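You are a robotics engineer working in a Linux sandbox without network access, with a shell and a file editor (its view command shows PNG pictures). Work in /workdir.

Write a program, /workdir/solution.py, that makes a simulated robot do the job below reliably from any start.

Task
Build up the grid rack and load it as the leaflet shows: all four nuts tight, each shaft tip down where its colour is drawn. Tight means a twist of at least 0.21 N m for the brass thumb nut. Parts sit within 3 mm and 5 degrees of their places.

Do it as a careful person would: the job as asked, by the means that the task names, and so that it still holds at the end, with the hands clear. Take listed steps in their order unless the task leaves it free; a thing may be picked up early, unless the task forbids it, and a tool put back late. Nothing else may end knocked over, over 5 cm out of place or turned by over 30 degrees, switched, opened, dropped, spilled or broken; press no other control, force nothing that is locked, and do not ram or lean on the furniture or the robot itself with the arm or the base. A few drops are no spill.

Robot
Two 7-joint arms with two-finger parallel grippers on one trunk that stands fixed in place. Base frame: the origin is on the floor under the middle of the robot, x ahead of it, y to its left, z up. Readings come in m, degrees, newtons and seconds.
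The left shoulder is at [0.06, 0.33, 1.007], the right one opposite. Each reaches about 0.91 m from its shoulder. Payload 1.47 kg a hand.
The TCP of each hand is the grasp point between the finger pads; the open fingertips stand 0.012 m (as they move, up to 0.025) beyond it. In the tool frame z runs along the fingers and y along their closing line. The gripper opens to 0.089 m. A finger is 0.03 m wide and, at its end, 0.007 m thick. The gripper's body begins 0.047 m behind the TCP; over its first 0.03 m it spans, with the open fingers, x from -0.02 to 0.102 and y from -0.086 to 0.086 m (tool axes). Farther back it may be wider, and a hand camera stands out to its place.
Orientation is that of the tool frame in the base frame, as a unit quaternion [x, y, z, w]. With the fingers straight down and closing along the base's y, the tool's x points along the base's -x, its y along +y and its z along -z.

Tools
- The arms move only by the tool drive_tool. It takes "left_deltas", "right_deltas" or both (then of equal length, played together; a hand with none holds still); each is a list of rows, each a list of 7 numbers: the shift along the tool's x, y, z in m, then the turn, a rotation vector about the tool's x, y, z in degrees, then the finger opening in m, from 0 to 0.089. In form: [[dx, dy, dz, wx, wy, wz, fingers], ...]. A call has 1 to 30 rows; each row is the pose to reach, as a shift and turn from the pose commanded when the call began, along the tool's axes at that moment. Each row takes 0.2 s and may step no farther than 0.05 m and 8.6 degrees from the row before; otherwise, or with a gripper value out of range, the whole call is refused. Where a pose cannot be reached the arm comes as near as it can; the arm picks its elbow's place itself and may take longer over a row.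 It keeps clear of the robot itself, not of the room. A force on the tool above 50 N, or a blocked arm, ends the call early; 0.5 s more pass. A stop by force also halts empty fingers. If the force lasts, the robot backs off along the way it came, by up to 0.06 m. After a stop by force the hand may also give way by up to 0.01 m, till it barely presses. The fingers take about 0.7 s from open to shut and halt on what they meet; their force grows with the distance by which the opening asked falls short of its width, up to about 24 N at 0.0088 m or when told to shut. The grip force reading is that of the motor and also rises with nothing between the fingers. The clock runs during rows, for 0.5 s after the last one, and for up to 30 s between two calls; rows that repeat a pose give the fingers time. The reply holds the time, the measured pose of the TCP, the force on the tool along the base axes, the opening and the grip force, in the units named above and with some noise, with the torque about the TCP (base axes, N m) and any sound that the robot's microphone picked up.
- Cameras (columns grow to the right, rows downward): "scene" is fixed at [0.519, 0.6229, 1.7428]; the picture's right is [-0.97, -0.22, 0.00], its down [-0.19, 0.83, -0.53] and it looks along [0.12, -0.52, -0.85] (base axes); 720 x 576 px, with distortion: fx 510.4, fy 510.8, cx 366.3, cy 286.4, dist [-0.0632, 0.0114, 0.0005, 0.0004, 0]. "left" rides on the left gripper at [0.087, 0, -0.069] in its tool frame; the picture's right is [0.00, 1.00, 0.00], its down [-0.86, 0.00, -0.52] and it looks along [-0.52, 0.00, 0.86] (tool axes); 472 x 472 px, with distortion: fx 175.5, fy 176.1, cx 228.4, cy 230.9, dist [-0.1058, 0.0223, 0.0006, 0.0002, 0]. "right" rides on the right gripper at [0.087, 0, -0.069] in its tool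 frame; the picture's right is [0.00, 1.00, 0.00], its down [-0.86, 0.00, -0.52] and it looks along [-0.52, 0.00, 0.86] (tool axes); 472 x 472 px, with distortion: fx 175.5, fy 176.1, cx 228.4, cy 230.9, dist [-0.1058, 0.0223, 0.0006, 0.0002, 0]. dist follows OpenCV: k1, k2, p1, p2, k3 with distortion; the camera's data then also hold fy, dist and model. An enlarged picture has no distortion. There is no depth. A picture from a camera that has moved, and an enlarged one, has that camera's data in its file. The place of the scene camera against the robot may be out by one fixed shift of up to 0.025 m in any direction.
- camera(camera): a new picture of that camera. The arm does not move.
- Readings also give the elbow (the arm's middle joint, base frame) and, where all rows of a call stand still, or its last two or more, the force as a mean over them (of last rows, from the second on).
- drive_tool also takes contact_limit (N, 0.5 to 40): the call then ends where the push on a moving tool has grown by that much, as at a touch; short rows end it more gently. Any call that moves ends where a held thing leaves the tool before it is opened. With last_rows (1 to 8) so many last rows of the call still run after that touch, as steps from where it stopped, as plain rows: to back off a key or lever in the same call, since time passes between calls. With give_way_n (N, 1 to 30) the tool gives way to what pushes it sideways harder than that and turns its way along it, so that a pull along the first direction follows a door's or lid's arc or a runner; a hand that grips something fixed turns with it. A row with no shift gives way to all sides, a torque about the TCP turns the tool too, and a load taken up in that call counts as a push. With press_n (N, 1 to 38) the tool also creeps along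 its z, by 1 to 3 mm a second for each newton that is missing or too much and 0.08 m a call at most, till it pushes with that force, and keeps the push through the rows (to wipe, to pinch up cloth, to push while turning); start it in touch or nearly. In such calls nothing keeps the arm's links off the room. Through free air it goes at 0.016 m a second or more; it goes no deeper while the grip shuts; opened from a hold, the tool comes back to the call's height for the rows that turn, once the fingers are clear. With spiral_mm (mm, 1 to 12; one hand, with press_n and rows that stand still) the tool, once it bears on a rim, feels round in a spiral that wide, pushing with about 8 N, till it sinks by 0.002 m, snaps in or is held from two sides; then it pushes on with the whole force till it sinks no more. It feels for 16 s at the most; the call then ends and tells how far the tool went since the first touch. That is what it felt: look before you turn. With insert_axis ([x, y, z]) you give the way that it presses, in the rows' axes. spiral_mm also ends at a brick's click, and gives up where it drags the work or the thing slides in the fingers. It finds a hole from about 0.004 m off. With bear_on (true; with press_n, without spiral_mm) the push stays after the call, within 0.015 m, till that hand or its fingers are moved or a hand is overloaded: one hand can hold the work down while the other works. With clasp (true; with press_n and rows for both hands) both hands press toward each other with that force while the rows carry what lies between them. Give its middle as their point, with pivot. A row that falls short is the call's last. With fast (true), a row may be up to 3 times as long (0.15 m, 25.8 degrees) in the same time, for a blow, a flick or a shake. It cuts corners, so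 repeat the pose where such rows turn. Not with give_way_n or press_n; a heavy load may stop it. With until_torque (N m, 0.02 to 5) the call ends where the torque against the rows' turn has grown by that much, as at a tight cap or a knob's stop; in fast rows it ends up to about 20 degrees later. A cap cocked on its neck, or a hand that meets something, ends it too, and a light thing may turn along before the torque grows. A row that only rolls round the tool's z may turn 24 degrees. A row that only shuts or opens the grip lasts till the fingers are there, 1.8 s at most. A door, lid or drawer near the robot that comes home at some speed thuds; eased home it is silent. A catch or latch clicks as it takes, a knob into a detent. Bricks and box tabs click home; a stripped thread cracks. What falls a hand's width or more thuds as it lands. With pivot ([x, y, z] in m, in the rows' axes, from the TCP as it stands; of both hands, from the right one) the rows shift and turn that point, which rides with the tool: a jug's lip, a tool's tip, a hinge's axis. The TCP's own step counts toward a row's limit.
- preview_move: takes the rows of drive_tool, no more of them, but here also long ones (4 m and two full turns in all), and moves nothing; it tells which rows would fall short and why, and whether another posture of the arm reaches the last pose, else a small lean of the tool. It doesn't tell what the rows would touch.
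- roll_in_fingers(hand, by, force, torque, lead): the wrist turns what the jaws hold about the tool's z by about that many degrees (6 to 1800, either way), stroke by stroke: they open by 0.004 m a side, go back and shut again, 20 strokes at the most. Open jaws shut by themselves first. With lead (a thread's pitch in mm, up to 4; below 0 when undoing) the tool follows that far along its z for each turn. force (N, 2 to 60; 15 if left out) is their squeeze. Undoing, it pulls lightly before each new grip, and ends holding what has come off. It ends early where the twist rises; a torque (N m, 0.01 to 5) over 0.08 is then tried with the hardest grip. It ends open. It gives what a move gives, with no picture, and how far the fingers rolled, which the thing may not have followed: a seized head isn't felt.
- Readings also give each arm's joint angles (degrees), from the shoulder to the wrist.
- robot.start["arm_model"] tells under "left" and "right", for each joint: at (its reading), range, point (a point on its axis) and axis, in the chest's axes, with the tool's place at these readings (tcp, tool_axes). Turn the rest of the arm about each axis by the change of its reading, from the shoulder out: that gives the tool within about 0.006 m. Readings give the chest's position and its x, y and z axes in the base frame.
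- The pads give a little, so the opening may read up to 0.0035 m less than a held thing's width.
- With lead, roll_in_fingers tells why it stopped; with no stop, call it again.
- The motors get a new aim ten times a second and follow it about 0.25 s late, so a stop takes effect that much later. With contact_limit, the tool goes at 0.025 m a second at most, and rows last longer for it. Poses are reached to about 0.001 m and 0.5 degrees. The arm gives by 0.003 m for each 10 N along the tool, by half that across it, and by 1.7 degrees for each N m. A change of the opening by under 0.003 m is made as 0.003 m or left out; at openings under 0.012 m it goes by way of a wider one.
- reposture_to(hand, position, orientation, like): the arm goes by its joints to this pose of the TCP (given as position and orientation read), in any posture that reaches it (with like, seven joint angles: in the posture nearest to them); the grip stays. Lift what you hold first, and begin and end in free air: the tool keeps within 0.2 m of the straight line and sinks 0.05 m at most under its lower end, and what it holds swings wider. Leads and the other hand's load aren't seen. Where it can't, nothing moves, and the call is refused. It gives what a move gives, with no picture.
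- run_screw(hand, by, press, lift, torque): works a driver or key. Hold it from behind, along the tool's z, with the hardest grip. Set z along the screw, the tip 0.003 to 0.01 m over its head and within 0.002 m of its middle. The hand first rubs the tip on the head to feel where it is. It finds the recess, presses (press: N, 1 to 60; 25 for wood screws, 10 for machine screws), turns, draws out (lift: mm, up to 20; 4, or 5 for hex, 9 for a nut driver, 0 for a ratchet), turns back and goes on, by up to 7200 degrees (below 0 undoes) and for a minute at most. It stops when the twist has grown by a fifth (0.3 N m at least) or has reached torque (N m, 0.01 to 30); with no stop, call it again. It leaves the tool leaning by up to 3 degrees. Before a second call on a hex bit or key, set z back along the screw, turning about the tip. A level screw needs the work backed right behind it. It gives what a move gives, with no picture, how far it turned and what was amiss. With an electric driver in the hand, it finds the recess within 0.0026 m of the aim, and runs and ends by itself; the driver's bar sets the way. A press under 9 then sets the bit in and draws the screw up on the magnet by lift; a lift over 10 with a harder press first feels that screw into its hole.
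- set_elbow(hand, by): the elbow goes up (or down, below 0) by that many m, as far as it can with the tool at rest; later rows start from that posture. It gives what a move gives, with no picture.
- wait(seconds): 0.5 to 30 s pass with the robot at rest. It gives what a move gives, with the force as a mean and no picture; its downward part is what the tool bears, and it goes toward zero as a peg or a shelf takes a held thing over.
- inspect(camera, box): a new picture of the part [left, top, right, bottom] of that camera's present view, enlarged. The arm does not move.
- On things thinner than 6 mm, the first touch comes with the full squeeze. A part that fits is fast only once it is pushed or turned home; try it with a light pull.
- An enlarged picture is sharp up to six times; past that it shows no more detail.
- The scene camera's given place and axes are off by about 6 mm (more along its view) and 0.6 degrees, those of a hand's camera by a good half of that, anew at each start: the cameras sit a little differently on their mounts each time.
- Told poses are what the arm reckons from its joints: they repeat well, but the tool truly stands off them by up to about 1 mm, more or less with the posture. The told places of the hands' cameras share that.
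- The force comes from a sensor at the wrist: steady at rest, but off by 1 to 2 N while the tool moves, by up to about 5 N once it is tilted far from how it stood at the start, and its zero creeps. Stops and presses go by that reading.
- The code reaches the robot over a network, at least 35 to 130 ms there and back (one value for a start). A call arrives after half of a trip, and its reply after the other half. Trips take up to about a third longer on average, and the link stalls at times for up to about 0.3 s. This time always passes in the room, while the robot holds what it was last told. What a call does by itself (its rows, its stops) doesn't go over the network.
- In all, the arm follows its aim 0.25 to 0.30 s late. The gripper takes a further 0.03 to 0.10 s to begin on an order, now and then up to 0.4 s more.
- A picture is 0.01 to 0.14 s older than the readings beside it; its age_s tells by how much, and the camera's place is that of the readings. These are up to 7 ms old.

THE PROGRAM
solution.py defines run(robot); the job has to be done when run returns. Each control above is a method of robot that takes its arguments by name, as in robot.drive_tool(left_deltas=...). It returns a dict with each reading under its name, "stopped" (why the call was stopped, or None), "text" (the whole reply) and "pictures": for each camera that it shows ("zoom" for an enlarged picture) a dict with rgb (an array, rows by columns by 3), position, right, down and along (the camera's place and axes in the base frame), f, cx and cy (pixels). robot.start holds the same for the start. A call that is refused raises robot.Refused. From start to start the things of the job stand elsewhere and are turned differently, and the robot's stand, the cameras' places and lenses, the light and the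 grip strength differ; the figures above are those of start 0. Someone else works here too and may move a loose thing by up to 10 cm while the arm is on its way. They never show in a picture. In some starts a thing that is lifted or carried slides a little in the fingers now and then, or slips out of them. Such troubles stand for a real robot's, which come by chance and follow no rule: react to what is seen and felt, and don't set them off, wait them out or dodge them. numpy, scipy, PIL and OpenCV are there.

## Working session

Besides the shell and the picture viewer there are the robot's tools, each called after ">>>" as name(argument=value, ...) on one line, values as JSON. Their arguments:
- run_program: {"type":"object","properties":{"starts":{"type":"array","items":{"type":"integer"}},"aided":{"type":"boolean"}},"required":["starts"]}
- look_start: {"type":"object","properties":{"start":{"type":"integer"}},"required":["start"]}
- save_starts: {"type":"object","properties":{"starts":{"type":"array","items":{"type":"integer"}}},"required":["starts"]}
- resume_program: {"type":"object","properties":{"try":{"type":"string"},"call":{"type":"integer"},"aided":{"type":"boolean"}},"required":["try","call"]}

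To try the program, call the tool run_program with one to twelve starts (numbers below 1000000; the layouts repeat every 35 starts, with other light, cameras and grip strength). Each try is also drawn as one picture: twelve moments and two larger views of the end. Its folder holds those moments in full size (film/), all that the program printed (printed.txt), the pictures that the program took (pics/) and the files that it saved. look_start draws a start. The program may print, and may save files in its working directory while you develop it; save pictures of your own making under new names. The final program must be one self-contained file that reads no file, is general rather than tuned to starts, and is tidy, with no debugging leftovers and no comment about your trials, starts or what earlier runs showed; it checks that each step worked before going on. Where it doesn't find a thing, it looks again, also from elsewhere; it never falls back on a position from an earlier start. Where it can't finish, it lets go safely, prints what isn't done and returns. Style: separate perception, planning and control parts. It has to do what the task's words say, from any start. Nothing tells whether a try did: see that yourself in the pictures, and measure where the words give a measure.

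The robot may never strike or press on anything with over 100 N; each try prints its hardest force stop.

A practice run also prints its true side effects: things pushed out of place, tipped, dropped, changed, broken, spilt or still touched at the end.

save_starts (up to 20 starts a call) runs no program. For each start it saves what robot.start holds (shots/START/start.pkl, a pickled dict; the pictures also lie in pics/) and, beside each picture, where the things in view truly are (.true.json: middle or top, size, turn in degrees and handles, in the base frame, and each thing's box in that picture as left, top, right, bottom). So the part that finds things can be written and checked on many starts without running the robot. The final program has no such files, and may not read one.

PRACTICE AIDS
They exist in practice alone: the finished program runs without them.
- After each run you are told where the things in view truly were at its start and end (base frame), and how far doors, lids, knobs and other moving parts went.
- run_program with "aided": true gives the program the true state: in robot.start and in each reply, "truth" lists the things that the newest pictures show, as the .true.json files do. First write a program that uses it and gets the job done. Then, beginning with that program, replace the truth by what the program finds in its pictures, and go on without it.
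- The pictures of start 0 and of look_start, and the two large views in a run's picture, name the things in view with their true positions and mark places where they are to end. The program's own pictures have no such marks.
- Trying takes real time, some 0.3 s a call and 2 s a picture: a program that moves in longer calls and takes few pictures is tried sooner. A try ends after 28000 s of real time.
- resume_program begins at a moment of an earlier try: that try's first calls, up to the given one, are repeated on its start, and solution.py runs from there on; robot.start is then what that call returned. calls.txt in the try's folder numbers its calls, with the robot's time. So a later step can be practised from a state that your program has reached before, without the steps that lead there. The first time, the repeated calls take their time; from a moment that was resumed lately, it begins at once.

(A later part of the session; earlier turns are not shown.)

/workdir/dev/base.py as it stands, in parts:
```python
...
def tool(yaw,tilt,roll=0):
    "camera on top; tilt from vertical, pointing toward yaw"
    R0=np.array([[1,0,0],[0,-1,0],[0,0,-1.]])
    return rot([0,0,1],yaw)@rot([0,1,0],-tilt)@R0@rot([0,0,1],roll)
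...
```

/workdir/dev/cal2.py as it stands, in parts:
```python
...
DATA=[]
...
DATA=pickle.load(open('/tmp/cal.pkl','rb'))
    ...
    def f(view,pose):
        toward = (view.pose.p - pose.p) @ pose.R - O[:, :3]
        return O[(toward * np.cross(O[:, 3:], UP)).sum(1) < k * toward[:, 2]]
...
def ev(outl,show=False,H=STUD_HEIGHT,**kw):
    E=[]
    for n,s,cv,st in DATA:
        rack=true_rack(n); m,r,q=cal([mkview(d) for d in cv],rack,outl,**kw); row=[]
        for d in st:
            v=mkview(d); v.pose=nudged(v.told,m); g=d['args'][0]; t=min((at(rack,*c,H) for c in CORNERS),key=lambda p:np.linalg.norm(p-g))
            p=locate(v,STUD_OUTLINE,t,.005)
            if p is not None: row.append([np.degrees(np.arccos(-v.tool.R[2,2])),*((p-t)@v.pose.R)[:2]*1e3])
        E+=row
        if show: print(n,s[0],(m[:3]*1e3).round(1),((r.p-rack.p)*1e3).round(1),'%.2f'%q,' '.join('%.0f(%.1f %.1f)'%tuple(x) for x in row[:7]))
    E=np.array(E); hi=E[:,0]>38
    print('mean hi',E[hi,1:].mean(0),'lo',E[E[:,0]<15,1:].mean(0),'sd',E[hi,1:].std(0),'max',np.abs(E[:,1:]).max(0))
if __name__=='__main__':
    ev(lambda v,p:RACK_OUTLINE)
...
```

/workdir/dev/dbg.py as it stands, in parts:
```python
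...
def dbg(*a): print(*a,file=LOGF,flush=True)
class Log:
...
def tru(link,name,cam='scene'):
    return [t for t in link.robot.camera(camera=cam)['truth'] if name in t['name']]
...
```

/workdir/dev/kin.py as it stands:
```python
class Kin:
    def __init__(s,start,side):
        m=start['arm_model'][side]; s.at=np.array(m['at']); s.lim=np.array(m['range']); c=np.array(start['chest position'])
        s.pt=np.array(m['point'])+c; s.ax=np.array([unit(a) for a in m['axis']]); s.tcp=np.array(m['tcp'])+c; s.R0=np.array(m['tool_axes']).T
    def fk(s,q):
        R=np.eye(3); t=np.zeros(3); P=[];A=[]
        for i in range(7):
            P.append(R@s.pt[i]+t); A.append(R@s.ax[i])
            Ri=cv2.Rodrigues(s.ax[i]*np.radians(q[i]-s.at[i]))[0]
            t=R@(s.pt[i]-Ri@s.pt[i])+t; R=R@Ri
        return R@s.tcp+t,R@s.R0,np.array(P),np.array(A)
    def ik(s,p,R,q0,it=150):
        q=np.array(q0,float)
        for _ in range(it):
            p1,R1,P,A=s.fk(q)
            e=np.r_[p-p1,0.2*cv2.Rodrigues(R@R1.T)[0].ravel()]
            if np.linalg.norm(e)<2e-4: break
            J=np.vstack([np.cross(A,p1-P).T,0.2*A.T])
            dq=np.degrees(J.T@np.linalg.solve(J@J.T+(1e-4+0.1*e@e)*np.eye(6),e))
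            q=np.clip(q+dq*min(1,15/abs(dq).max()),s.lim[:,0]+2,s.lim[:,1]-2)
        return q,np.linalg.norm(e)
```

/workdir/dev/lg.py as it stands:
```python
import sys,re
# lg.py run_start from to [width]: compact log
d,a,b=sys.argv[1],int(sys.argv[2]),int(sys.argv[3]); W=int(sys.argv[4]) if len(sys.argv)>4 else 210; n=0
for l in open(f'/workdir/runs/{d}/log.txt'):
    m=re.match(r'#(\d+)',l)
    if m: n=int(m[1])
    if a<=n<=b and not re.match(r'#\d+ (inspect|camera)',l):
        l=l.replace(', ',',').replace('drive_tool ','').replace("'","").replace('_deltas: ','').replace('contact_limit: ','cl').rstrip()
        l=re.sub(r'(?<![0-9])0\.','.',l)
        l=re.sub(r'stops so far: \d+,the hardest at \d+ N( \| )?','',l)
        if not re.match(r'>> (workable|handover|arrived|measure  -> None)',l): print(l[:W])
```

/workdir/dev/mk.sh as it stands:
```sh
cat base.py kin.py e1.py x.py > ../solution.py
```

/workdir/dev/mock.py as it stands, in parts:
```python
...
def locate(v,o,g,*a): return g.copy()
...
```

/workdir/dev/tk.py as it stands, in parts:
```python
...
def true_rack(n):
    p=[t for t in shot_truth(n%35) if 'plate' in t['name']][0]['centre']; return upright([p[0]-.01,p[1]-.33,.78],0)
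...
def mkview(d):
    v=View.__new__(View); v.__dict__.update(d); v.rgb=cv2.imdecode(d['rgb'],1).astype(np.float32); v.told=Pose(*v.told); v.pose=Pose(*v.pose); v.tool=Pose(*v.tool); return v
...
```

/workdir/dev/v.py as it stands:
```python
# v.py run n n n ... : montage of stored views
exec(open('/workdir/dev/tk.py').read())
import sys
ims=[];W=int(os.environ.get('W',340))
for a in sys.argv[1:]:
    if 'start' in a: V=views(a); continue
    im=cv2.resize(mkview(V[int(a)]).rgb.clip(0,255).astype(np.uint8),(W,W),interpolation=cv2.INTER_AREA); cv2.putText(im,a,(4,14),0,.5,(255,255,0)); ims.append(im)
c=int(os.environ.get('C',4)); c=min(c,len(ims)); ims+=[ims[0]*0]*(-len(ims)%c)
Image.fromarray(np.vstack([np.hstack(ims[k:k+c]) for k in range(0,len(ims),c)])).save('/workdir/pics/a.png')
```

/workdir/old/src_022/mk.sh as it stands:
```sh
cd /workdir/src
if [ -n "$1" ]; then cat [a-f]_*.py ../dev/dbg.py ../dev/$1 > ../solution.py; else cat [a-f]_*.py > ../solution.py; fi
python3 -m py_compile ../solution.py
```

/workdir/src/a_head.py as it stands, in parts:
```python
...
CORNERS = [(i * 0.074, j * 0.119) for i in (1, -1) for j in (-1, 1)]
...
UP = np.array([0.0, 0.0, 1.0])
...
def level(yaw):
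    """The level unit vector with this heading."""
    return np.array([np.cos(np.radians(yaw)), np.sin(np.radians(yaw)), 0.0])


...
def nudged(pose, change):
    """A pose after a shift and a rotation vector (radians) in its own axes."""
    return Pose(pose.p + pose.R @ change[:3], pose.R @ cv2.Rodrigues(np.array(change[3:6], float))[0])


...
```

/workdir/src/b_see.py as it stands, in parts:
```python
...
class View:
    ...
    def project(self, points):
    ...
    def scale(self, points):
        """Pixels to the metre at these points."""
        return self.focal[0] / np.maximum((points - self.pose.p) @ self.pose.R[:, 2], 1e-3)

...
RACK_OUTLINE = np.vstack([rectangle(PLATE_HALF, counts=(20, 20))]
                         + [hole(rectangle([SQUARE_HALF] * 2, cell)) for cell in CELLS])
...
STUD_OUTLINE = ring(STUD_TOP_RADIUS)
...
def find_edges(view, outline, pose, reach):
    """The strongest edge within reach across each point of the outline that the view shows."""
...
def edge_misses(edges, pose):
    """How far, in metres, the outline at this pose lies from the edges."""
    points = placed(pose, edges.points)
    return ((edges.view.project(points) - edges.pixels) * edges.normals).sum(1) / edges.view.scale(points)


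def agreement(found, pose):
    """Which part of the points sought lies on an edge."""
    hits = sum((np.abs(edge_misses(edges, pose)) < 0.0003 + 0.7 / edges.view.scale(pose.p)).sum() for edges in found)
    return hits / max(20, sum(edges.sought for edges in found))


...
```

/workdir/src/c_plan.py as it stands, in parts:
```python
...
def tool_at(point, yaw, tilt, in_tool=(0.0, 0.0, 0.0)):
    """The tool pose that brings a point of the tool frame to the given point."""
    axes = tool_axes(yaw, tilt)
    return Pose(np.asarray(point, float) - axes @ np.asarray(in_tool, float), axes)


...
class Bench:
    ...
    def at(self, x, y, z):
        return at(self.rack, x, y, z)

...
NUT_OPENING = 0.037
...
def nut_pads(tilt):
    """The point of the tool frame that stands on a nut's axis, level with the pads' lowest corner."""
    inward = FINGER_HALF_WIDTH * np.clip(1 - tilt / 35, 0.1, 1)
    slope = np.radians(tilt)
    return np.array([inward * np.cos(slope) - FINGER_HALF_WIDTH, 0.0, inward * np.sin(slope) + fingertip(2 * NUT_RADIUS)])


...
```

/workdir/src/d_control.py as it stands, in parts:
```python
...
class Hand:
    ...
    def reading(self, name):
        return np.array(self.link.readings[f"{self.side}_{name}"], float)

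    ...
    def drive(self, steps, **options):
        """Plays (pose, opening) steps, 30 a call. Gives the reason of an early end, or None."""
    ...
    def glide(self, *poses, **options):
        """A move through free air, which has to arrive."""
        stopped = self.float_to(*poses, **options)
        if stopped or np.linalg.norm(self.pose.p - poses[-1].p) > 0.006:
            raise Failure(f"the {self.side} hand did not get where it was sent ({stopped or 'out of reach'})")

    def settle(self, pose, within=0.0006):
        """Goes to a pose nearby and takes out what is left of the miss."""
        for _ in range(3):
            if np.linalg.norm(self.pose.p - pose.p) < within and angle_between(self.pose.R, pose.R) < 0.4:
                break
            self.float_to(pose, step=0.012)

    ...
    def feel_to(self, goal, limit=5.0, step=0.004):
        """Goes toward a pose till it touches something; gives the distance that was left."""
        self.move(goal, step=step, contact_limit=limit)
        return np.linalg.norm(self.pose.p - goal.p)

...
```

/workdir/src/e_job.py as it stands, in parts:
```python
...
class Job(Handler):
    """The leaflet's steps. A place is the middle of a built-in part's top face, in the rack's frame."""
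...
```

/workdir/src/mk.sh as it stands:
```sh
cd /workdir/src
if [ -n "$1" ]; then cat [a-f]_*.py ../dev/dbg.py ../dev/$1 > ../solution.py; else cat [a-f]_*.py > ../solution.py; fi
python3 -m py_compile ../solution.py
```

```bash
cd /workdir && cat > dev/cal4.py <<'E'
exec(open('/workdir/dev/cal2.py').read().split("if __name__")[0])
def cal2(views,rack,studs,H,wt):
    change = np.zeros(10)
    spread = np.array([0.004,.004,.007] + [0.008] * 3 + [0.05] * 3 + [0.1])
    def apply(trial):
        for view in views+[s[0] for s in studs]: view.pose = nudged(view.told, trial[:6] * spread[:6])
        return nudged(rack, np.insert(trial[6:] * spread[6:], 3, [0, 0]))
    for span in (0.012, 0.005, 0.003, 0.0015):
        pose = apply(change)
        found = [find_edges(view, RACK_OUTLINE, pose, span) for view in views]
        def misses(trial):
            moved = apply(trial)
            sm=[np.tile((v.project(at(moved,*c,H))-px)/v.scale(at(moved,*c,H)),wt)*4/max(span,.004) for v,c,px in studs]
            return np.concatenate([edge_misses(edges, moved) * 4 / span for edges in found] + sm+ [0.5 * trial])
        change = least_squares(misses, change, loss="cauchy", xtol=1e-5, ftol=1e-5).x
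    pose = apply(change)
    return change[:6] * spread[:6], pose, agreement(found, pose)
for H,wt,show in (.126,0,0),(.126,100,1),(.127,100,0),(.128,100,0),(.125,100,0):
    E=[];Q=[];Rr=[];M_=[]
    for n,s,cv,st in DATA:
        rack=true_rack(n); S=[]
        for d in st:
            v=mkview(d); g=d['args'][0]; c=min(CORNERS,key=lambda c:np.linalg.norm(at(rack,*c,H)-g)); p=locate(v,STUD_OUTLINE,at(rack,*c,H),.005)
            if p is not None: S.append((v,c,v.project(p)))
        m,r,q=cal2([mkview(d) for d in cv],rack,S,H,wt)
        row=[[np.degrees(np.arccos(-v.tool.R[2,2])),*((px-v.project(at(rack,*c,H)))/v.scale(at(rack,*c,H))*1e3)] for v,c,px in S]; E+=row; Q.append(q); Rr.append((r.p-rack.p)*1e3); M_.append(m[:3]*1e3)
        if show: print(n,s[0],(m[:3]*1e3).round(1),((r.p-rack.p)*1e3).round(1),'%.2f'%q,' '.join('%.0f(%.1f %.1f)'%tuple(x) for x in row[:7]))
    E=np.array(E); hi=E[:,0]>38
    print(H,wt,'mean hi',E[hi,1:].mean(0),'lo',E[E[:,0]<15,1:].mean(0),'sd',E[hi,1:].std(0),'q',np.mean(Q).round(3),'rack',np.mean(Rr,0),np.std(Rr,0),'mount',np.mean(M_,0))
E
python3 dev/cal4.py
```

```text
0.126 0 mean hi [-0.6803 -1.4421] lo [-0.632  1.339] sd [0.9537 0.6741] q 0.929 rack [ 0.4435  0.2092 -0.2988] [0.8344 0.7584 0.3523] mount [0.4209 0.1639 3.9347]
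0 l [0.1 3.7 7.3] [-0.3 -0.9 -0. ] 0.92 51(0.8 -0.6) 52(1.0 -0.4) 52(0.9 -0.5)
1 l [2.2 3.5 1.9] [1.1 0.8 0.3] 0.92 52(-1.1 -2.1) 52(-1.3 -1.0) 52(-1.0 -0.9) 45(-1.1 -1.2) 40(-1.0 -0.5) 0(-1.1 1.2)
1 r [0.9 2.7 8.5] [0.  0.3 0.4] 0.92 52(0.1 -1.0) 35(-0.4 0.1) 40(-0.3 0.3) 45(-0.2 -0.5) 0(-0.4 2.0) 45(-0.4 -0.7)
4 l [-0.1  3.6  5. ] [-0.2  0.9 -0.3] 0.88 52(-0.9 -0.3)
5 l [ 0.6 -3.2  7.7] [1.1 1.5 2.1] 0.88 51(-1.9 -0.8) 52(-1.8 -0.9) 52(-1.9 -0.5) 51(-1.7 -0.7) 45(-1.4 -1.1) 30(-1.7 0.9) 45(-2.0 -0.7)
5 r [-0.8 -0.6  6.4] [-0.9  0.   0.5] 0.90 50(-0.2 -0.7) 30(-0.3 0.9) 0(-0.4 1.9)
8 l [ 0.7 -1.9  1. ] [ 0.6 -0.3  2. ] 0.89 52(-0.2 -1.2) 52(0.2 -1.3) 52(-0.1 -1.0) 51(-0.0 -1.0) 45(0.1 -1.2) 30(0.2 0.2) 0(-0.1 1.1)
8 r [ 0.3 -0.2  7.2] [-0.3  0.8  0.1] 0.98 25(-1.0 0.6) 30(-0.8 0.7) 45(-0.8 -0.8) 0(-0.8 2.2) 45(-1.2 -1.1)
9 l [ 3.   0.7 -3.5] [1.7 0.  1.8] 0.85 51(-0.9 -2.3) 51(-0.6 -2.0) 52(-0.5 -1.9) 52(-0.2 -1.8) 45(-0.5 -2.1) 45(-0.7 -1.9) 40(-0.7 -0.8)
9 r [ 2.3 -2.7  1.8] [ 1.7 -0.9  0.2] 0.89 48(1.1 -1.4) 48(1.4 -1.4) 10(1.3 0.5)
15 l [-0.4  1.5 -8.4] [0.7 0.1 0.7] 0.92 52(-0.9 -1.4) 52(0.1 -0.7) 52(-0.5 -0.5) 51(0.1 -0.6)
0.126 100 mean hi [-0.5333 -1.0871] lo [-0.4572  1.4511] sd [0.8335 0.6016] q 0.906 rack [0.4817 0.2153 0.7077] [0.8382 0.715  0.8131] mount [0.8018 0.6539 3.1713]
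0.127 100 mean hi [-0.531  -1.0077] lo [-0.4542  0.8375] sd [0.8362 0.5898] q 0.909 rack [0.4783 0.2168 0.6205] [0.8382 0.7158 0.6075] mount [0.7957 0.6621 3.262 ]
0.128 100 mean hi [-0.5283 -0.8913] lo [-0.4518  0.2916] sd [0.8386 0.5804] q 0.912 rack [0.4651 0.2179 0.3885] [0.8373 0.7201 0.4389] mount [0.7924 0.7471 3.4865]
0.125 100 mean hi [-0.5359 -1.1004] lo [-0.4583  2.1541] sd [0.8298 0.5937] q 0.91 rack [0.4804 0.2174 0.6245] [0.8397 0.7149 0.8233] mount [0.8043 0.7768 3.2756]
```

```bash
cd /workdir && grep -n "fit_plate" runs/023_start9/log.txt | cut -c1-150 | tail -2; awk '/== centre_shaft/{p=1} /== install|== review/{p=0} p' runs/023_start9/log.txt | grep -v inspect | sed 's/drive_tool //; s/stops so far.*//; s/, /,/g; s/ q\[[^]]*\]//' | cut -c1-150 | grep -v "^   T.*\(spacer\|nut\|plate\)" | head -90
```

```text
218:>> fit_plate  -> P([772.0,80.2,919.9] z[-0.032,-0.002,0.999]) 0.0s
228:>> fit_plate  -> P([772.1,80.6,889.8] z[0.001,-0.003,1.0]) 0.0s
== centre_shaft [red shaft [813.4,1.3,937.6] P([10.7,0.0,-9.0] z[0.766,0.0,-0.643])]
   T ded shaft [0.813,0.003,0.848] yaw 110.0 tilt 0 [0.758,0.938]
>> find_top [red shaft [813.4,1.3,937.6]] -> [815.0,2.3,939.4] 0.0s
#629 t1611 {'left_deltas': 5} p[0.8151,0.0027,0.9536] F[0.4,-0.4,0.4] T[0.07,0.05,0.03] w0.0556 g0.0 
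#630 t1613 {'left_deltas': 6,'contact_limit': 5.0} p[0.815,0.0016,0.9229] F[0.1,-0.5,0.3] T[0.07,0.03,0.07] w0.0556 g0.0 
#631 t1614 {'left_deltas': 1} p[0.8149,0.0018,0.9239] F[0.1,-0.4,0.4] T[0.07,0.02,0.07] w0.0432 g27.8 
#632 t1617 {'left_deltas': 9} p[0.814,0.0017,0.924] F[0.5,0.1,0.0] T[0.17,-0.09,0.09] w0.0432 g27.7 
#633 t1618 {'left_deltas': 1} p[0.8139,0.0007,0.9242] F[0.1,-0.5,0.3] T[0.08,0.02,0.06] w0.0556 g0.0 
#634 t1620 {'left_deltas': 7} p[0.8158,0.0018,0.9689] F[0.1,-0.6,0.1] T[0.08,0.0,0.05] w0.0556 g0.1 
   T ded shaft [0.813,0.003,0.848] yaw 110.0 tilt 0 [0.758,0.938]
>> find_top [red shaft [813.4,1.3,937.6]] -> [814.1,1.8,939.5] 0.1s
#636 t1623 {'right_deltas': 10} p[0.7006,-0.2362,1.1171] F[0.7,0.6,-0.5] T[0.17,-0.14,0.14] w0.06 g0.0 
#637 t1626 reposture_to {'hand': 'right'} p[0.3798,-0.4702,1.117] F[0.8,0.7,0.0] T[-0.08,0.16,-0.06] w0.06 g0.2 
#638 t1627 {'right_deltas': 4} p[0.3799,-0.4702,1.117] F[0.9,0.7,0.0] T[-0.07,0.17,-0.06] w0.06 g0.1 
   T ded shaft [0.813,0.003,0.848] yaw 110.0 tilt 0 [0.758,0.938]
>> find_top [red shaft [813.2,1.1,937.6]] -> [814.2,1.8,939.5] 0.1s
>> arrived  -> True 0.3s
== centre_shaft [blue shaft [813.2,80.5,937.6] P([10.7,0.0,-9.0] z[0.766,0.0,-0.643])]
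   T ded shaft [0.811,0.083,0.848] yaw 118.0 tilt 0 [0.758,0.938]
>> find_top [blue shaft [813.2,80.5,937.6]] -> [813.2,81.5,939.0] 0.1s
#678 t1721 {'right_deltas': 10} p[0.7005,-0.2345,1.1173] F[1.2,0.5,-0.6] T[0.2,-0.15,0.2] w0.06 g0.0 
#679 t1725 reposture_to {'hand': 'right'} p[0.3798,-0.4701,1.1171] F[0.6,0.8,-0.3] T[-0.09,0.12,-0.05] w0.06 g0.2 
#680 t1726 {'right_deltas': 4} p[0.3803,-0.4692,1.1173] F[0.7,0.7,0.0] T[-0.06,0.15,-0.06] w0.06 g0.1 
   T ded shaft [0.811,0.083,0.848] yaw 118.0 tilt 0 [0.758,0.938]
>> find_top [blue shaft [813.0,80.3,937.6]] -> [813.2,81.6,938.9] 0.1s
>> arrived  -> True 0.3s
== centre_shaft [blue shaft [813.0,159.7,937.6] P([10.7,0.0,-9.0] z[0.766,0.0,-0.643])]
   T ded shaft [0.812,0.16,0.848] yaw 123.0 tilt 0 [0.758,0.938]
>> find_top [blue shaft [813.0,159.7,937.6]] -> [814.2,159.7,938.8] 0.1s
#724 t1825 {'right_deltas': 10} p[0.7,-0.2339,1.1172] F[1.2,0.6,-0.4] T[0.17,-0.13,0.21] w0.06 g0.0 
#725 t1829 reposture_to {'hand': 'right'} p[0.381,-0.4693,1.1169] F[0.7,0.6,-0.4] T[-0.05,0.12,-0.04] w0.06 g0.0 
#726 t1830 {'right_deltas': 4} p[0.3799,-0.4701,1.117] F[0.9,0.8,-0.2] T[-0.08,0.18,-0.06] w0.06 g0.1 
   T ded shaft [0.812,0.16,0.848] yaw 123.0 tilt 0 [0.758,0.938]
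>> find_top [blue shaft [812.7,159.4,937.6]] -> [814.2,159.7,938.8] 0.1s
>> arrived  -> True 0.3s
== centre_shaft [red shaft [730.8,1.0,937.6] P([10.7,0.0,-9.0] z[0.766,0.0,-0.643])]
   T ded shaft [0.731,0.003,0.848] yaw 108.0 tilt 1 [0.758,0.939]
>> find_top [red shaft [730.8,1.0,937.6]] -> [732.2,1.1,939.5] 0.1s
#773 t1930 {'left_deltas': 5} p[0.7327,0.001,0.9536] F[0.1,-0.7,-0.1] T[0.08,-0.01,0.07] w0.0556 g0.1 
#774 t1932 {'left_deltas': 4} p[0.7318,0.0012,0.9537] F[-0.1,-0.5,-0.3] T[0.04,-0.05,0.06] w0.0556 g0.1 
#775 t1934 {'left_deltas': 7,'contact_limit': 5.0} p[0.7322,0.0015,0.923] F[0.0,-0.3,-0.3] T[0.03,-0.04,0.03] w0.0556 g0.1 
#776 t1936 {'left_deltas': 1} p[0.7325,0.0017,0.9241] F[0.3,0.8,0.0] T[0.13,-0.07,0.03] w0.0432 g27.7 
#777 t1938 {'left_deltas': 9} p[0.7313,0.0011,0.924] F[-0.5,-0.1,-0.2] T[0.07,0.07,0.05] w0.0432 g27.4 
#778 t1939 {'left_deltas': 1} p[0.7314,0.0011,0.9242] F[-0.2,-0.7,-0.4] T[0.04,-0.08,0.08] w0.0556 g0.0 
#779 t1941 {'left_deltas': 7} p[0.7329,0.001,0.9683] F[-0.4,-0.7,-0.5] T[0.05,-0.11,0.08] w0.0556 g0.0 
   T ded shaft [0.73,0.002,0.848] yaw 108.0 tilt 0 [0.758,0.938]
>> find_top [red shaft [730.8,1.0,937.6]] -> [731.9,0.5,939.4] 0.1s
#781 t1944 {'right_deltas': 10} p[0.6998,-0.2319,1.1172] F[0.9,0.4,-0.6] T[0.19,-0.13,0.17] w0.06 g0.0 
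#782 t1947 reposture_to {'hand': 'right'} p[0.38,-0.47,1.1173] F[1.0,0.5,0.0] T[-0.05,0.19,-0.05] w0.06 g0.0 
#783 t1948 {'right_deltas': 4} p[0.3801,-0.4699,1.1172] F[0.8,0.6,-0.3] T[-0.05,0.14,-0.05] w0.06 g0.0 
   T ded shaft [0.73,0.002,0.848] yaw 108.0 tilt 0 [0.758,0.938]
>> find_top [red shaft [730.6,0.8,937.6]] -> [732.0,0.5,939.3] 0.1s
>> arrived  -> True 0.3s
== centre_shaft [blue shaft [730.6,80.2,937.6] P([10.7,0.0,-9.0] z[0.766,0.0,-0.643])]
   T ded shaft [0.728,0.084,0.848] yaw 114.0 tilt 2 [0.757,0.939]
>> find_top [blue shaft [730.6,80.2,937.6]] -> [731.3,80.9,939.5] 0.1s
#825 t2047 {'right_deltas': 10} p[0.7012,-0.2348,1.1172] F[1.0,0.3,-0.4] T[0.15,-0.12,0.2] w0.06 g0.0 
#826 t2050 reposture_to {'hand': 'right'} p[0.3794,-0.4701,1.1174] F[0.7,0.4,0.1] T[-0.02,0.16,-0.03] w0.06 g0.0 
#827 t2052 {'right_deltas': 4} p[0.3797,-0.4699,1.1174] F[0.7,0.4,0.0] T[-0.02,0.16,-0.03] w0.06 g0.0 
   T ded shaft [0.728,0.084,0.848] yaw 114.0 tilt 2 [0.757,0.939]
>> find_top [blue shaft [730.4,80.0,937.6]] -> [731.3,80.8,939.5] 0.1s
>> arrived  -> True 0.3s
== centre_shaft [red shaft [730.4,159.4,937.6] P([10.7,0.0,-9.0] z[0.766,0.0,-0.643])]
   T ded shaft [0.728,0.162,0.848] yaw 114.0 tilt 0 [0.758,0.938]
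>> find_top [red shaft [730.4,159.4,937.6]] -> [730.3,160.7,939.4] 0.1s
#879 t2161 {'right_deltas': 10} p[0.7019,-0.2342,1.1172] F[0.8,0.5,-0.4] T[0.15,-0.12,0.17] w0.0604 g0.1 
#880 t2164 reposture_to {'hand': 'right'} p[0.3795,-0.4697,1.117] F[0.6,0.4,0.3] T[-0.02,0.16,-0.02] w0.0604 g0.0 
#881 t2166 {'right_deltas': 4} p[0.3803,-0.47,1.1169] F[0.9,0.8,0.0] T[-0.08,0.18,-0.05] w0.0604 g0.0 
   T ded shaft [0.728,0.162,0.848] yaw 114.0 tilt 0 [0.758,0.938]
>> find_top [red shaft [730.1,159.2,937.6]] -> [730.2,160.7,939.5] 0.1s
>> arrived  -> True 0.3s
```

```bash
cd /workdir && ls runs/023_start9/film | head -20; grep -n "inspect {'camera': 'right'" runs/023_start9/log.txt | tail -6 | cut -c1-90; W=470 C=3 python3 dev/v.py 023_start9 851 10 890 2>&1 | tail -1
```

```text
00_0s.png
01_44s.png
02_95s.png
03_200s.png
04_325s.png
05_501s.png
06_692s.png
07_856s.png
08_1058s.png
09_1451s.png
10_1785s.png
11_2174s.png
1012:#732 inspect {'camera': 'right', 'box': [91, 125, 357, 391]}
1038:#748 inspect {'camera': 'right', 'box': [134, 129, 317, 312]}
1097:#789 inspect {'camera': 'right', 'box': [93, 126, 357, 390]}
1122:#804 inspect {'camera': 'right', 'box': [136, 130, 318, 311]}
1169:#835 inspect {'camera': 'right', 'box': [92, 123, 357, 388]}
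1195:#851 inspect {'camera': 'right', 'box': [134, 131, 315, 311]}
```

View /workdir/pics/a.png

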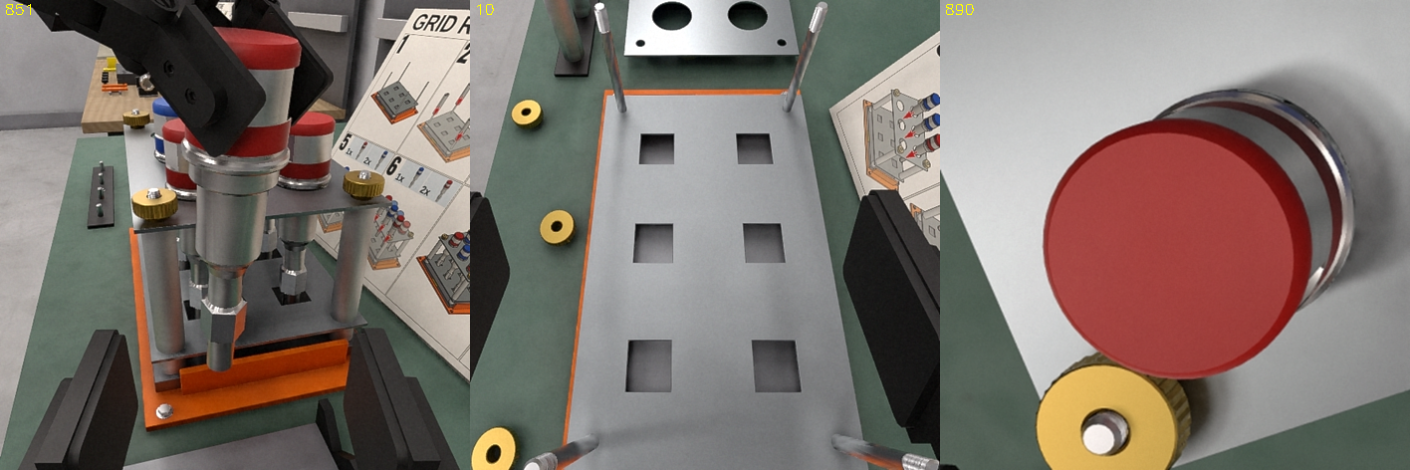

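```bash
cd /workdir && cat > dev/x9.py <<'E'
def run(robot):
    J=Job(Log(robot)); h=J.hands['right']; h.grip=NUT_OPENING
    yaw=18.12; stud=np.array([.646,-.139,.889+.003])
    def nutyaw():
        return [t['yaw'] for t in tru(J.link,'nut','right') if abs(t['centre'][1]+.139)<.005 and abs(t['centre'][0]-.646)<.005]
    dbg('R start',nutyaw())
    for tilt,fw,up in [(0,0,0),(30,0,0),(40,0,0),(48,0,0),(48,.002,0),(48,-.002,0),(48,.004,0),(48,0,-.0015),(48,0,.0015),(40,.002,0),(30,.002,0),(20,0,0),(10,0,0),(0,0,0)]:
        def pose(sw,rise=0.): return tool_at(stud+UP*(rise+up)+level(yaw+sw)*fw,yaw+sw,tilt,nut_pads(tilt))
        def sweep(a,b,o): return [(pose(s),o) for s in np.linspace(a,b,int(abs(a-b)/8)+2)[1:]]
        h.glide(pose(0,.035)); h.settle(pose(0,.035)); h.feel_to(pose(0),4.)
        h.drive(sweep(0,-25,NUT_OPENING)+[(pose(-25),NUT_OPENING)]*2+[(pose(-25),0.)])
        h.drive(sweep(-25,30,0.)+[(pose(30),0.)]*2); y0=nutyaw()
        out=[]
        for k in range(2):
            h.drive([(h.aim,NUT_OPENING)]+sweep(-30 if k else 30,30,NUT_OPENING)+[(pose(30),0.)])
            h.drive(sweep(30,-30,0.)); a=h.reading('ft_torque')[2]
            h.drive([(h.aim,0.)]*3); b=h.reading('ft_torque')[2]; F=h.reading('ft_force')
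            h.drive([(h.aim,NUT_OPENING)]*4); c=h.reading('ft_torque')[2]
            out.append('%.2f %.2f %.2f F%s %s'%(a,b,c,F,nutyaw()))
        dbg('R',tilt,fw,up,y0,' | '.join(out))
        h.drive(sweep(-30,0,NUT_OPENING)); h.glide(pose(0,.035))
E
sh src/mk.sh x9.py
```

```text
(no output)
```

>>> resume_program(try="023_start8", call=371, aided=true)

```text
start 8: the program crashed; ended at 999 s after 0 calls; force stops 1, the hardest at 50 N; side effects: none; picture: runs/025_start8/film.png
truly, at the start (base frame, m): grid plate middle [0.73, 0.31, 0.763], turned -90.0 degrees; tall spacer middle [0.582, 0.387, 0.799], turned -90.0 degrees; tall spacer middle [0.582, 0.322, 0.799], turned -90.0 degrees; tall spacer middle [0.582, 0.257, 0.799], turned -90.0 degrees; tall spacer middle [0.582, 0.192, 0.799], turned -90.0 degrees; red banded shaft middle [0.66, -0.24, 0.78], turned 0.0 degrees; blue banded shaft middle [0.66, -0.298, 0.78], turned 0.0 degrees; blue banded shaft middle [0.66, -0.356, 0.78], turned 0.0 degrees; red banded shaft middle [0.66, -0.414, 0.78], turned 0.0 degrees; blue banded shaft middle [0.66, -0.472, 0.78], turned 0.0 degrees; red banded shaft middle [0.66, -0.53, 0.78], turned 0.0 degrees; brass thumb nut middle [0.588, -0.117, 0.747], turned 168.0 degrees; brass thumb nut middle [0.561, -0.172, 0.747], turned -60.0 degrees; brass thumb nut middle [0.546, 0.109, 0.747], turned -12.0 degrees; brass thumb nut middle [0.796, -0.249, 0.747], turned -23.0 degrees
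truly, at the end (base frame, m): grid plate middle [0.721, -0.019, 0.888], turned -90.0 degrees; tall spacer middle [0.646, 0.098, 0.834], turned -121.0 degrees; tall spacer middle [0.647, -0.139, 0.834], turned -129.0 degrees; tall spacer middle [0.794, 0.099, 0.834], turned -107.0 degrees; tall spacer middle [0.795, -0.139, 0.834], turned -123.0 degrees; red banded shaft middle [0.66, -0.24, 0.78], turned 0.0 degrees; blue banded shaft middle [0.66, -0.298, 0.78], turned 0.0 degrees; blue banded shaft middle [0.66, -0.356, 0.78], turned 0.0 degrees; red banded shaft middle [0.66, -0.414, 0.78], turned 0.0 degrees; blue banded shaft middle [0.66, -0.472, 0.78], turned 0.0 degrees; red banded shaft middle [0.66, -0.53, 0.78], turned 0.0 degrees; brass thumb nut middle [0.588, -0.117, 0.747], turned 168.0 degrees; brass thumb nut middle [0.646, -0.139, 0.897], turned -78.0 degrees; brass thumb nut middle [0.794, 0.099, 0.897], turned -51.0 degrees; brass thumb nut middle [0.794, -0.139, 0.897], turned -51.0 degrees; leaflet middle [1.027, -0.048, 0.873], turned -83.0 degrees
Traceback (most recent call last):
  File "solution.py", line 2299, in run
    J=Job(Log(robot)); h=J.hands['right']; h.grip=NUT_OPENING
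  File "solution.py", line 1659, in __init__
    self.eyes = {name: Eye(self.link, name, self.hands) for name in (*SIDES, "scene")}
                       ~~~^^^^^^^^^^^^^^^^^^^^^^^^^^^^^
  File "solution.py", line 1604, in __init__
    self.first = link.robot.start["pictures"][name]
                 ~~~~~~~~~~~~~~~~~~~~~~~~~~~~^^^^^^
KeyError: 'left'
```

```bash
cd /workdir && python3 - <<'E'
s=open('dev/x9.py').read()
s=s.replace("    J=Job(Log(robot));","    robot.start['pictures']={c:robot.camera(camera=c)['pictures'][c] for c in ('left','right','scene')}\n    J=Job(Log(robot));")
open('dev/x9.py','w').write(s)
E
sh src/mk.sh x9.py
```

```text
(no output)
```

>>> resume_program(try="023_start8", call=371, aided=true)

```text
start 8: the program ran to its end; ended at 1429 s after 255 calls; force stops 0; side effects: none; picture: runs/026_start8/film.png
truly, at the start (base frame, m): grid plate middle [0.73, 0.31, 0.763], turned -90.0 degrees; tall spacer middle [0.582, 0.387, 0.799], turned -90.0 degrees; tall spacer middle [0.582, 0.322, 0.799], turned -90.0 degrees; tall spacer middle [0.582, 0.257, 0.799], turned -90.0 degrees; tall spacer middle [0.582, 0.192, 0.799], turned -90.0 degrees; red banded shaft middle [0.66, -0.24, 0.78], turned 0.0 degrees; blue banded shaft middle [0.66, -0.298, 0.78], turned 0.0 degrees; blue banded shaft middle [0.66, -0.356, 0.78], turned 0.0 degrees; red banded shaft middle [0.66, -0.414, 0.78], turned 0.0 degrees; blue banded shaft middle [0.66, -0.472, 0.78], turned 0.0 degrees; red banded shaft middle [0.66, -0.53, 0.78], turned 0.0 degrees; brass thumb nut middle [0.588, -0.117, 0.747], turned 168.0 degrees; brass thumb nut middle [0.561, -0.172, 0.747], turned -60.0 degrees; brass thumb nut middle [0.546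, 0.109, 0.747], turned -12.0 degrees; brass thumb nut middle [0.796, -0.249, 0.747], turned -23.0 degrees
truly, at the end (base frame, m): grid plate middle [0.721, -0.019, 0.888], turned -90.0 degrees; tall spacer middle [0.646, 0.098, 0.834], turned -121.0 degrees; tall spacer middle [0.647, -0.139, 0.834], turned -129.0 degrees; tall spacer middle [0.794, 0.099, 0.834], turned -107.0 degrees; tall spacer middle [0.795, -0.139, 0.834], turned -123.0 degrees; red banded shaft middle [0.66, -0.24, 0.78], turned 0.0 degrees; blue banded shaft middle [0.66, -0.298, 0.78], turned 0.0 degrees; blue banded shaft middle [0.66, -0.356, 0.78], turned 0.0 degrees; red banded shaft middle [0.66, -0.414, 0.78], turned 0.0 degrees; blue banded shaft middle [0.66, -0.472, 0.78], turned 0.0 degrees; red banded shaft middle [0.66, -0.53, 0.78], turned 0.0 degrees; brass thumb nut middle [0.588, -0.117, 0.747], turned 168.0 degrees; brass thumb nut middle [0.646, -0.139, 0.897], turned -89.0 degrees; brass thumb nut middle [0.794, 0.099, 0.897], turned -50.0 degrees; brass thumb nut middle [0.794, -0.139, 0.897], turned -50.0 degrees; leaflet middle [1.027, -0.048, 0.873], turned -83.0 degrees
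```

```bash
cd /workdir; grep "^R" runs/026_start8/log.txt
```

```text
R start [-78.0]
R 0 0 0 [-29.0] 0.22 0.05 0.01 F[ 1.5  1.  -0.3] [-80.0] | 0.23 0.16 0.00 F[1.4 1.2 0.4] [-81.0]
R 30 0 0 [-30.0] 0.31 0.18 0.09 F[-2.3 -0.6  0.2] [-83.0] | 0.20 0.15 0.05 F[-2.1  0.7 -0.4] [-84.0]
R 40 0 0 [-35.0] 0.34 0.24 0.15 F[-1.6  0.1 -0.4] [-82.0] | 0.33 0.26 0.12 F[-2.2 -0.1 -0.2] [-82.0]
R 48 0 0 [-62.0] 0.36 0.32 0.20 F[-1.5 -0.2 -0.5] [-82.0] | 0.38 0.32 0.18 F[-1.   0.8 -0.5] [-86.0]
R 48 0.002 0 [-77.0] 0.37 0.32 0.19 F[-1.7 -0.3 -1. ] [-93.0] | 0.27 0.30 0.21 F[ 2.6  0.6 -0.7] [-93.0]
R 48 -0.002 0 [-91.0] 0.39 0.30 0.20 F[-0.2  1.1 -1. ] [-91.0] | 0.31 0.27 0.21 F[ 0.2  0.6 -1.1] [-97.0]
R 48 0.004 0 [-96.0] 0.36 0.29 0.22 F[ 1.6  0.5 -1.2] [-96.0] | 0.20 0.18 0.20 F[ 1.6  0.7 -1.1] [-96.0]
R 48 0 -0.0015 [-82.0] 0.38 0.32 0.22 F[-3.  -0.1  0.1] [-87.0] | 0.38 0.36 0.27 F[ 0.5  0.4 -1.4] [-89.0]
R 48 0 0.0015 [-89.0] 0.45 0.38 0.25 F[ 1.3 -0.2 -0.8] [-89.0] | 0.40 0.44 0.25 F[-0.7 -2.8 -1.3] [-89.0]
R 40 0.002 0 [-88.0] 0.43 0.20 0.19 F[ 0.5 -1.8 -0.7] [-89.0] | 0.47 0.34 0.20 F[-2.9 -3.7  0.1] [-89.0]
R 30 0.002 0 [-89.0] 0.38 0.36 0.13 F[-1.2  2.4 -0.6] [-89.0] | 0.29 0.17 0.09 F[ 4.6  2.6 -0.8] [-89.0]
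R 20 0 0 [-89.0] 0.23 0.16 0.05 F[-1.5 -0.2 -0.2] [-89.0] | 0.19 0.18 0.03 F[ 0.   0.1 -0.7] [-89.0]
R 10 0 0 [-89.0] 0.17 0.04 0.01 F[-2.  -1.1  0.7] [-89.0] | 0.17 0.00 0.02 F[ 0.3 -1.6  0.5] [-89.0]
R 0 0 0 [-88.0] 0.17 0.08 0.00 F[ 2.6  1.5 -0.6] [-89.0] | 0.04 0.01 -0.01 F[-0.4  0.6 -0.2] [-89.0]
```

```bash
cd /workdir && python3 dev/lg.py 023_start18 96 107 150 | grep -v "^#"; W=400 C=2 python3 dev/v.py 023_start18 106 023_start0 96
```

```text
>> measure  -> nut[830.5,141.8,746.8] ax[.061,.023,.998] 1.0s
>> examine  -> nut[830.5,141.8,746.8] ax[.061,.023,.998] 1.3s
== rearrange [nut[830.5,141.8,746.8] ax[.061,.023,.998]]
== drag [nut[830.5,141.8,746.8] ax[.061,.023,.998]]
   T thumb nut [.83,.142,.748] yaw -58.0 tilt 3 [.739,.757]
   T thumb nut [.83,.142,.748] yaw -58.0 tilt 3 [.739,.757]
>> refit [nut[830.5,141.8,746.8] ax[.061,.023,.998]] -> None .0s
!! drag the nut was not where it had been
== free_nuts []
== seek [nut [830.5,141.8,746.8]]
```

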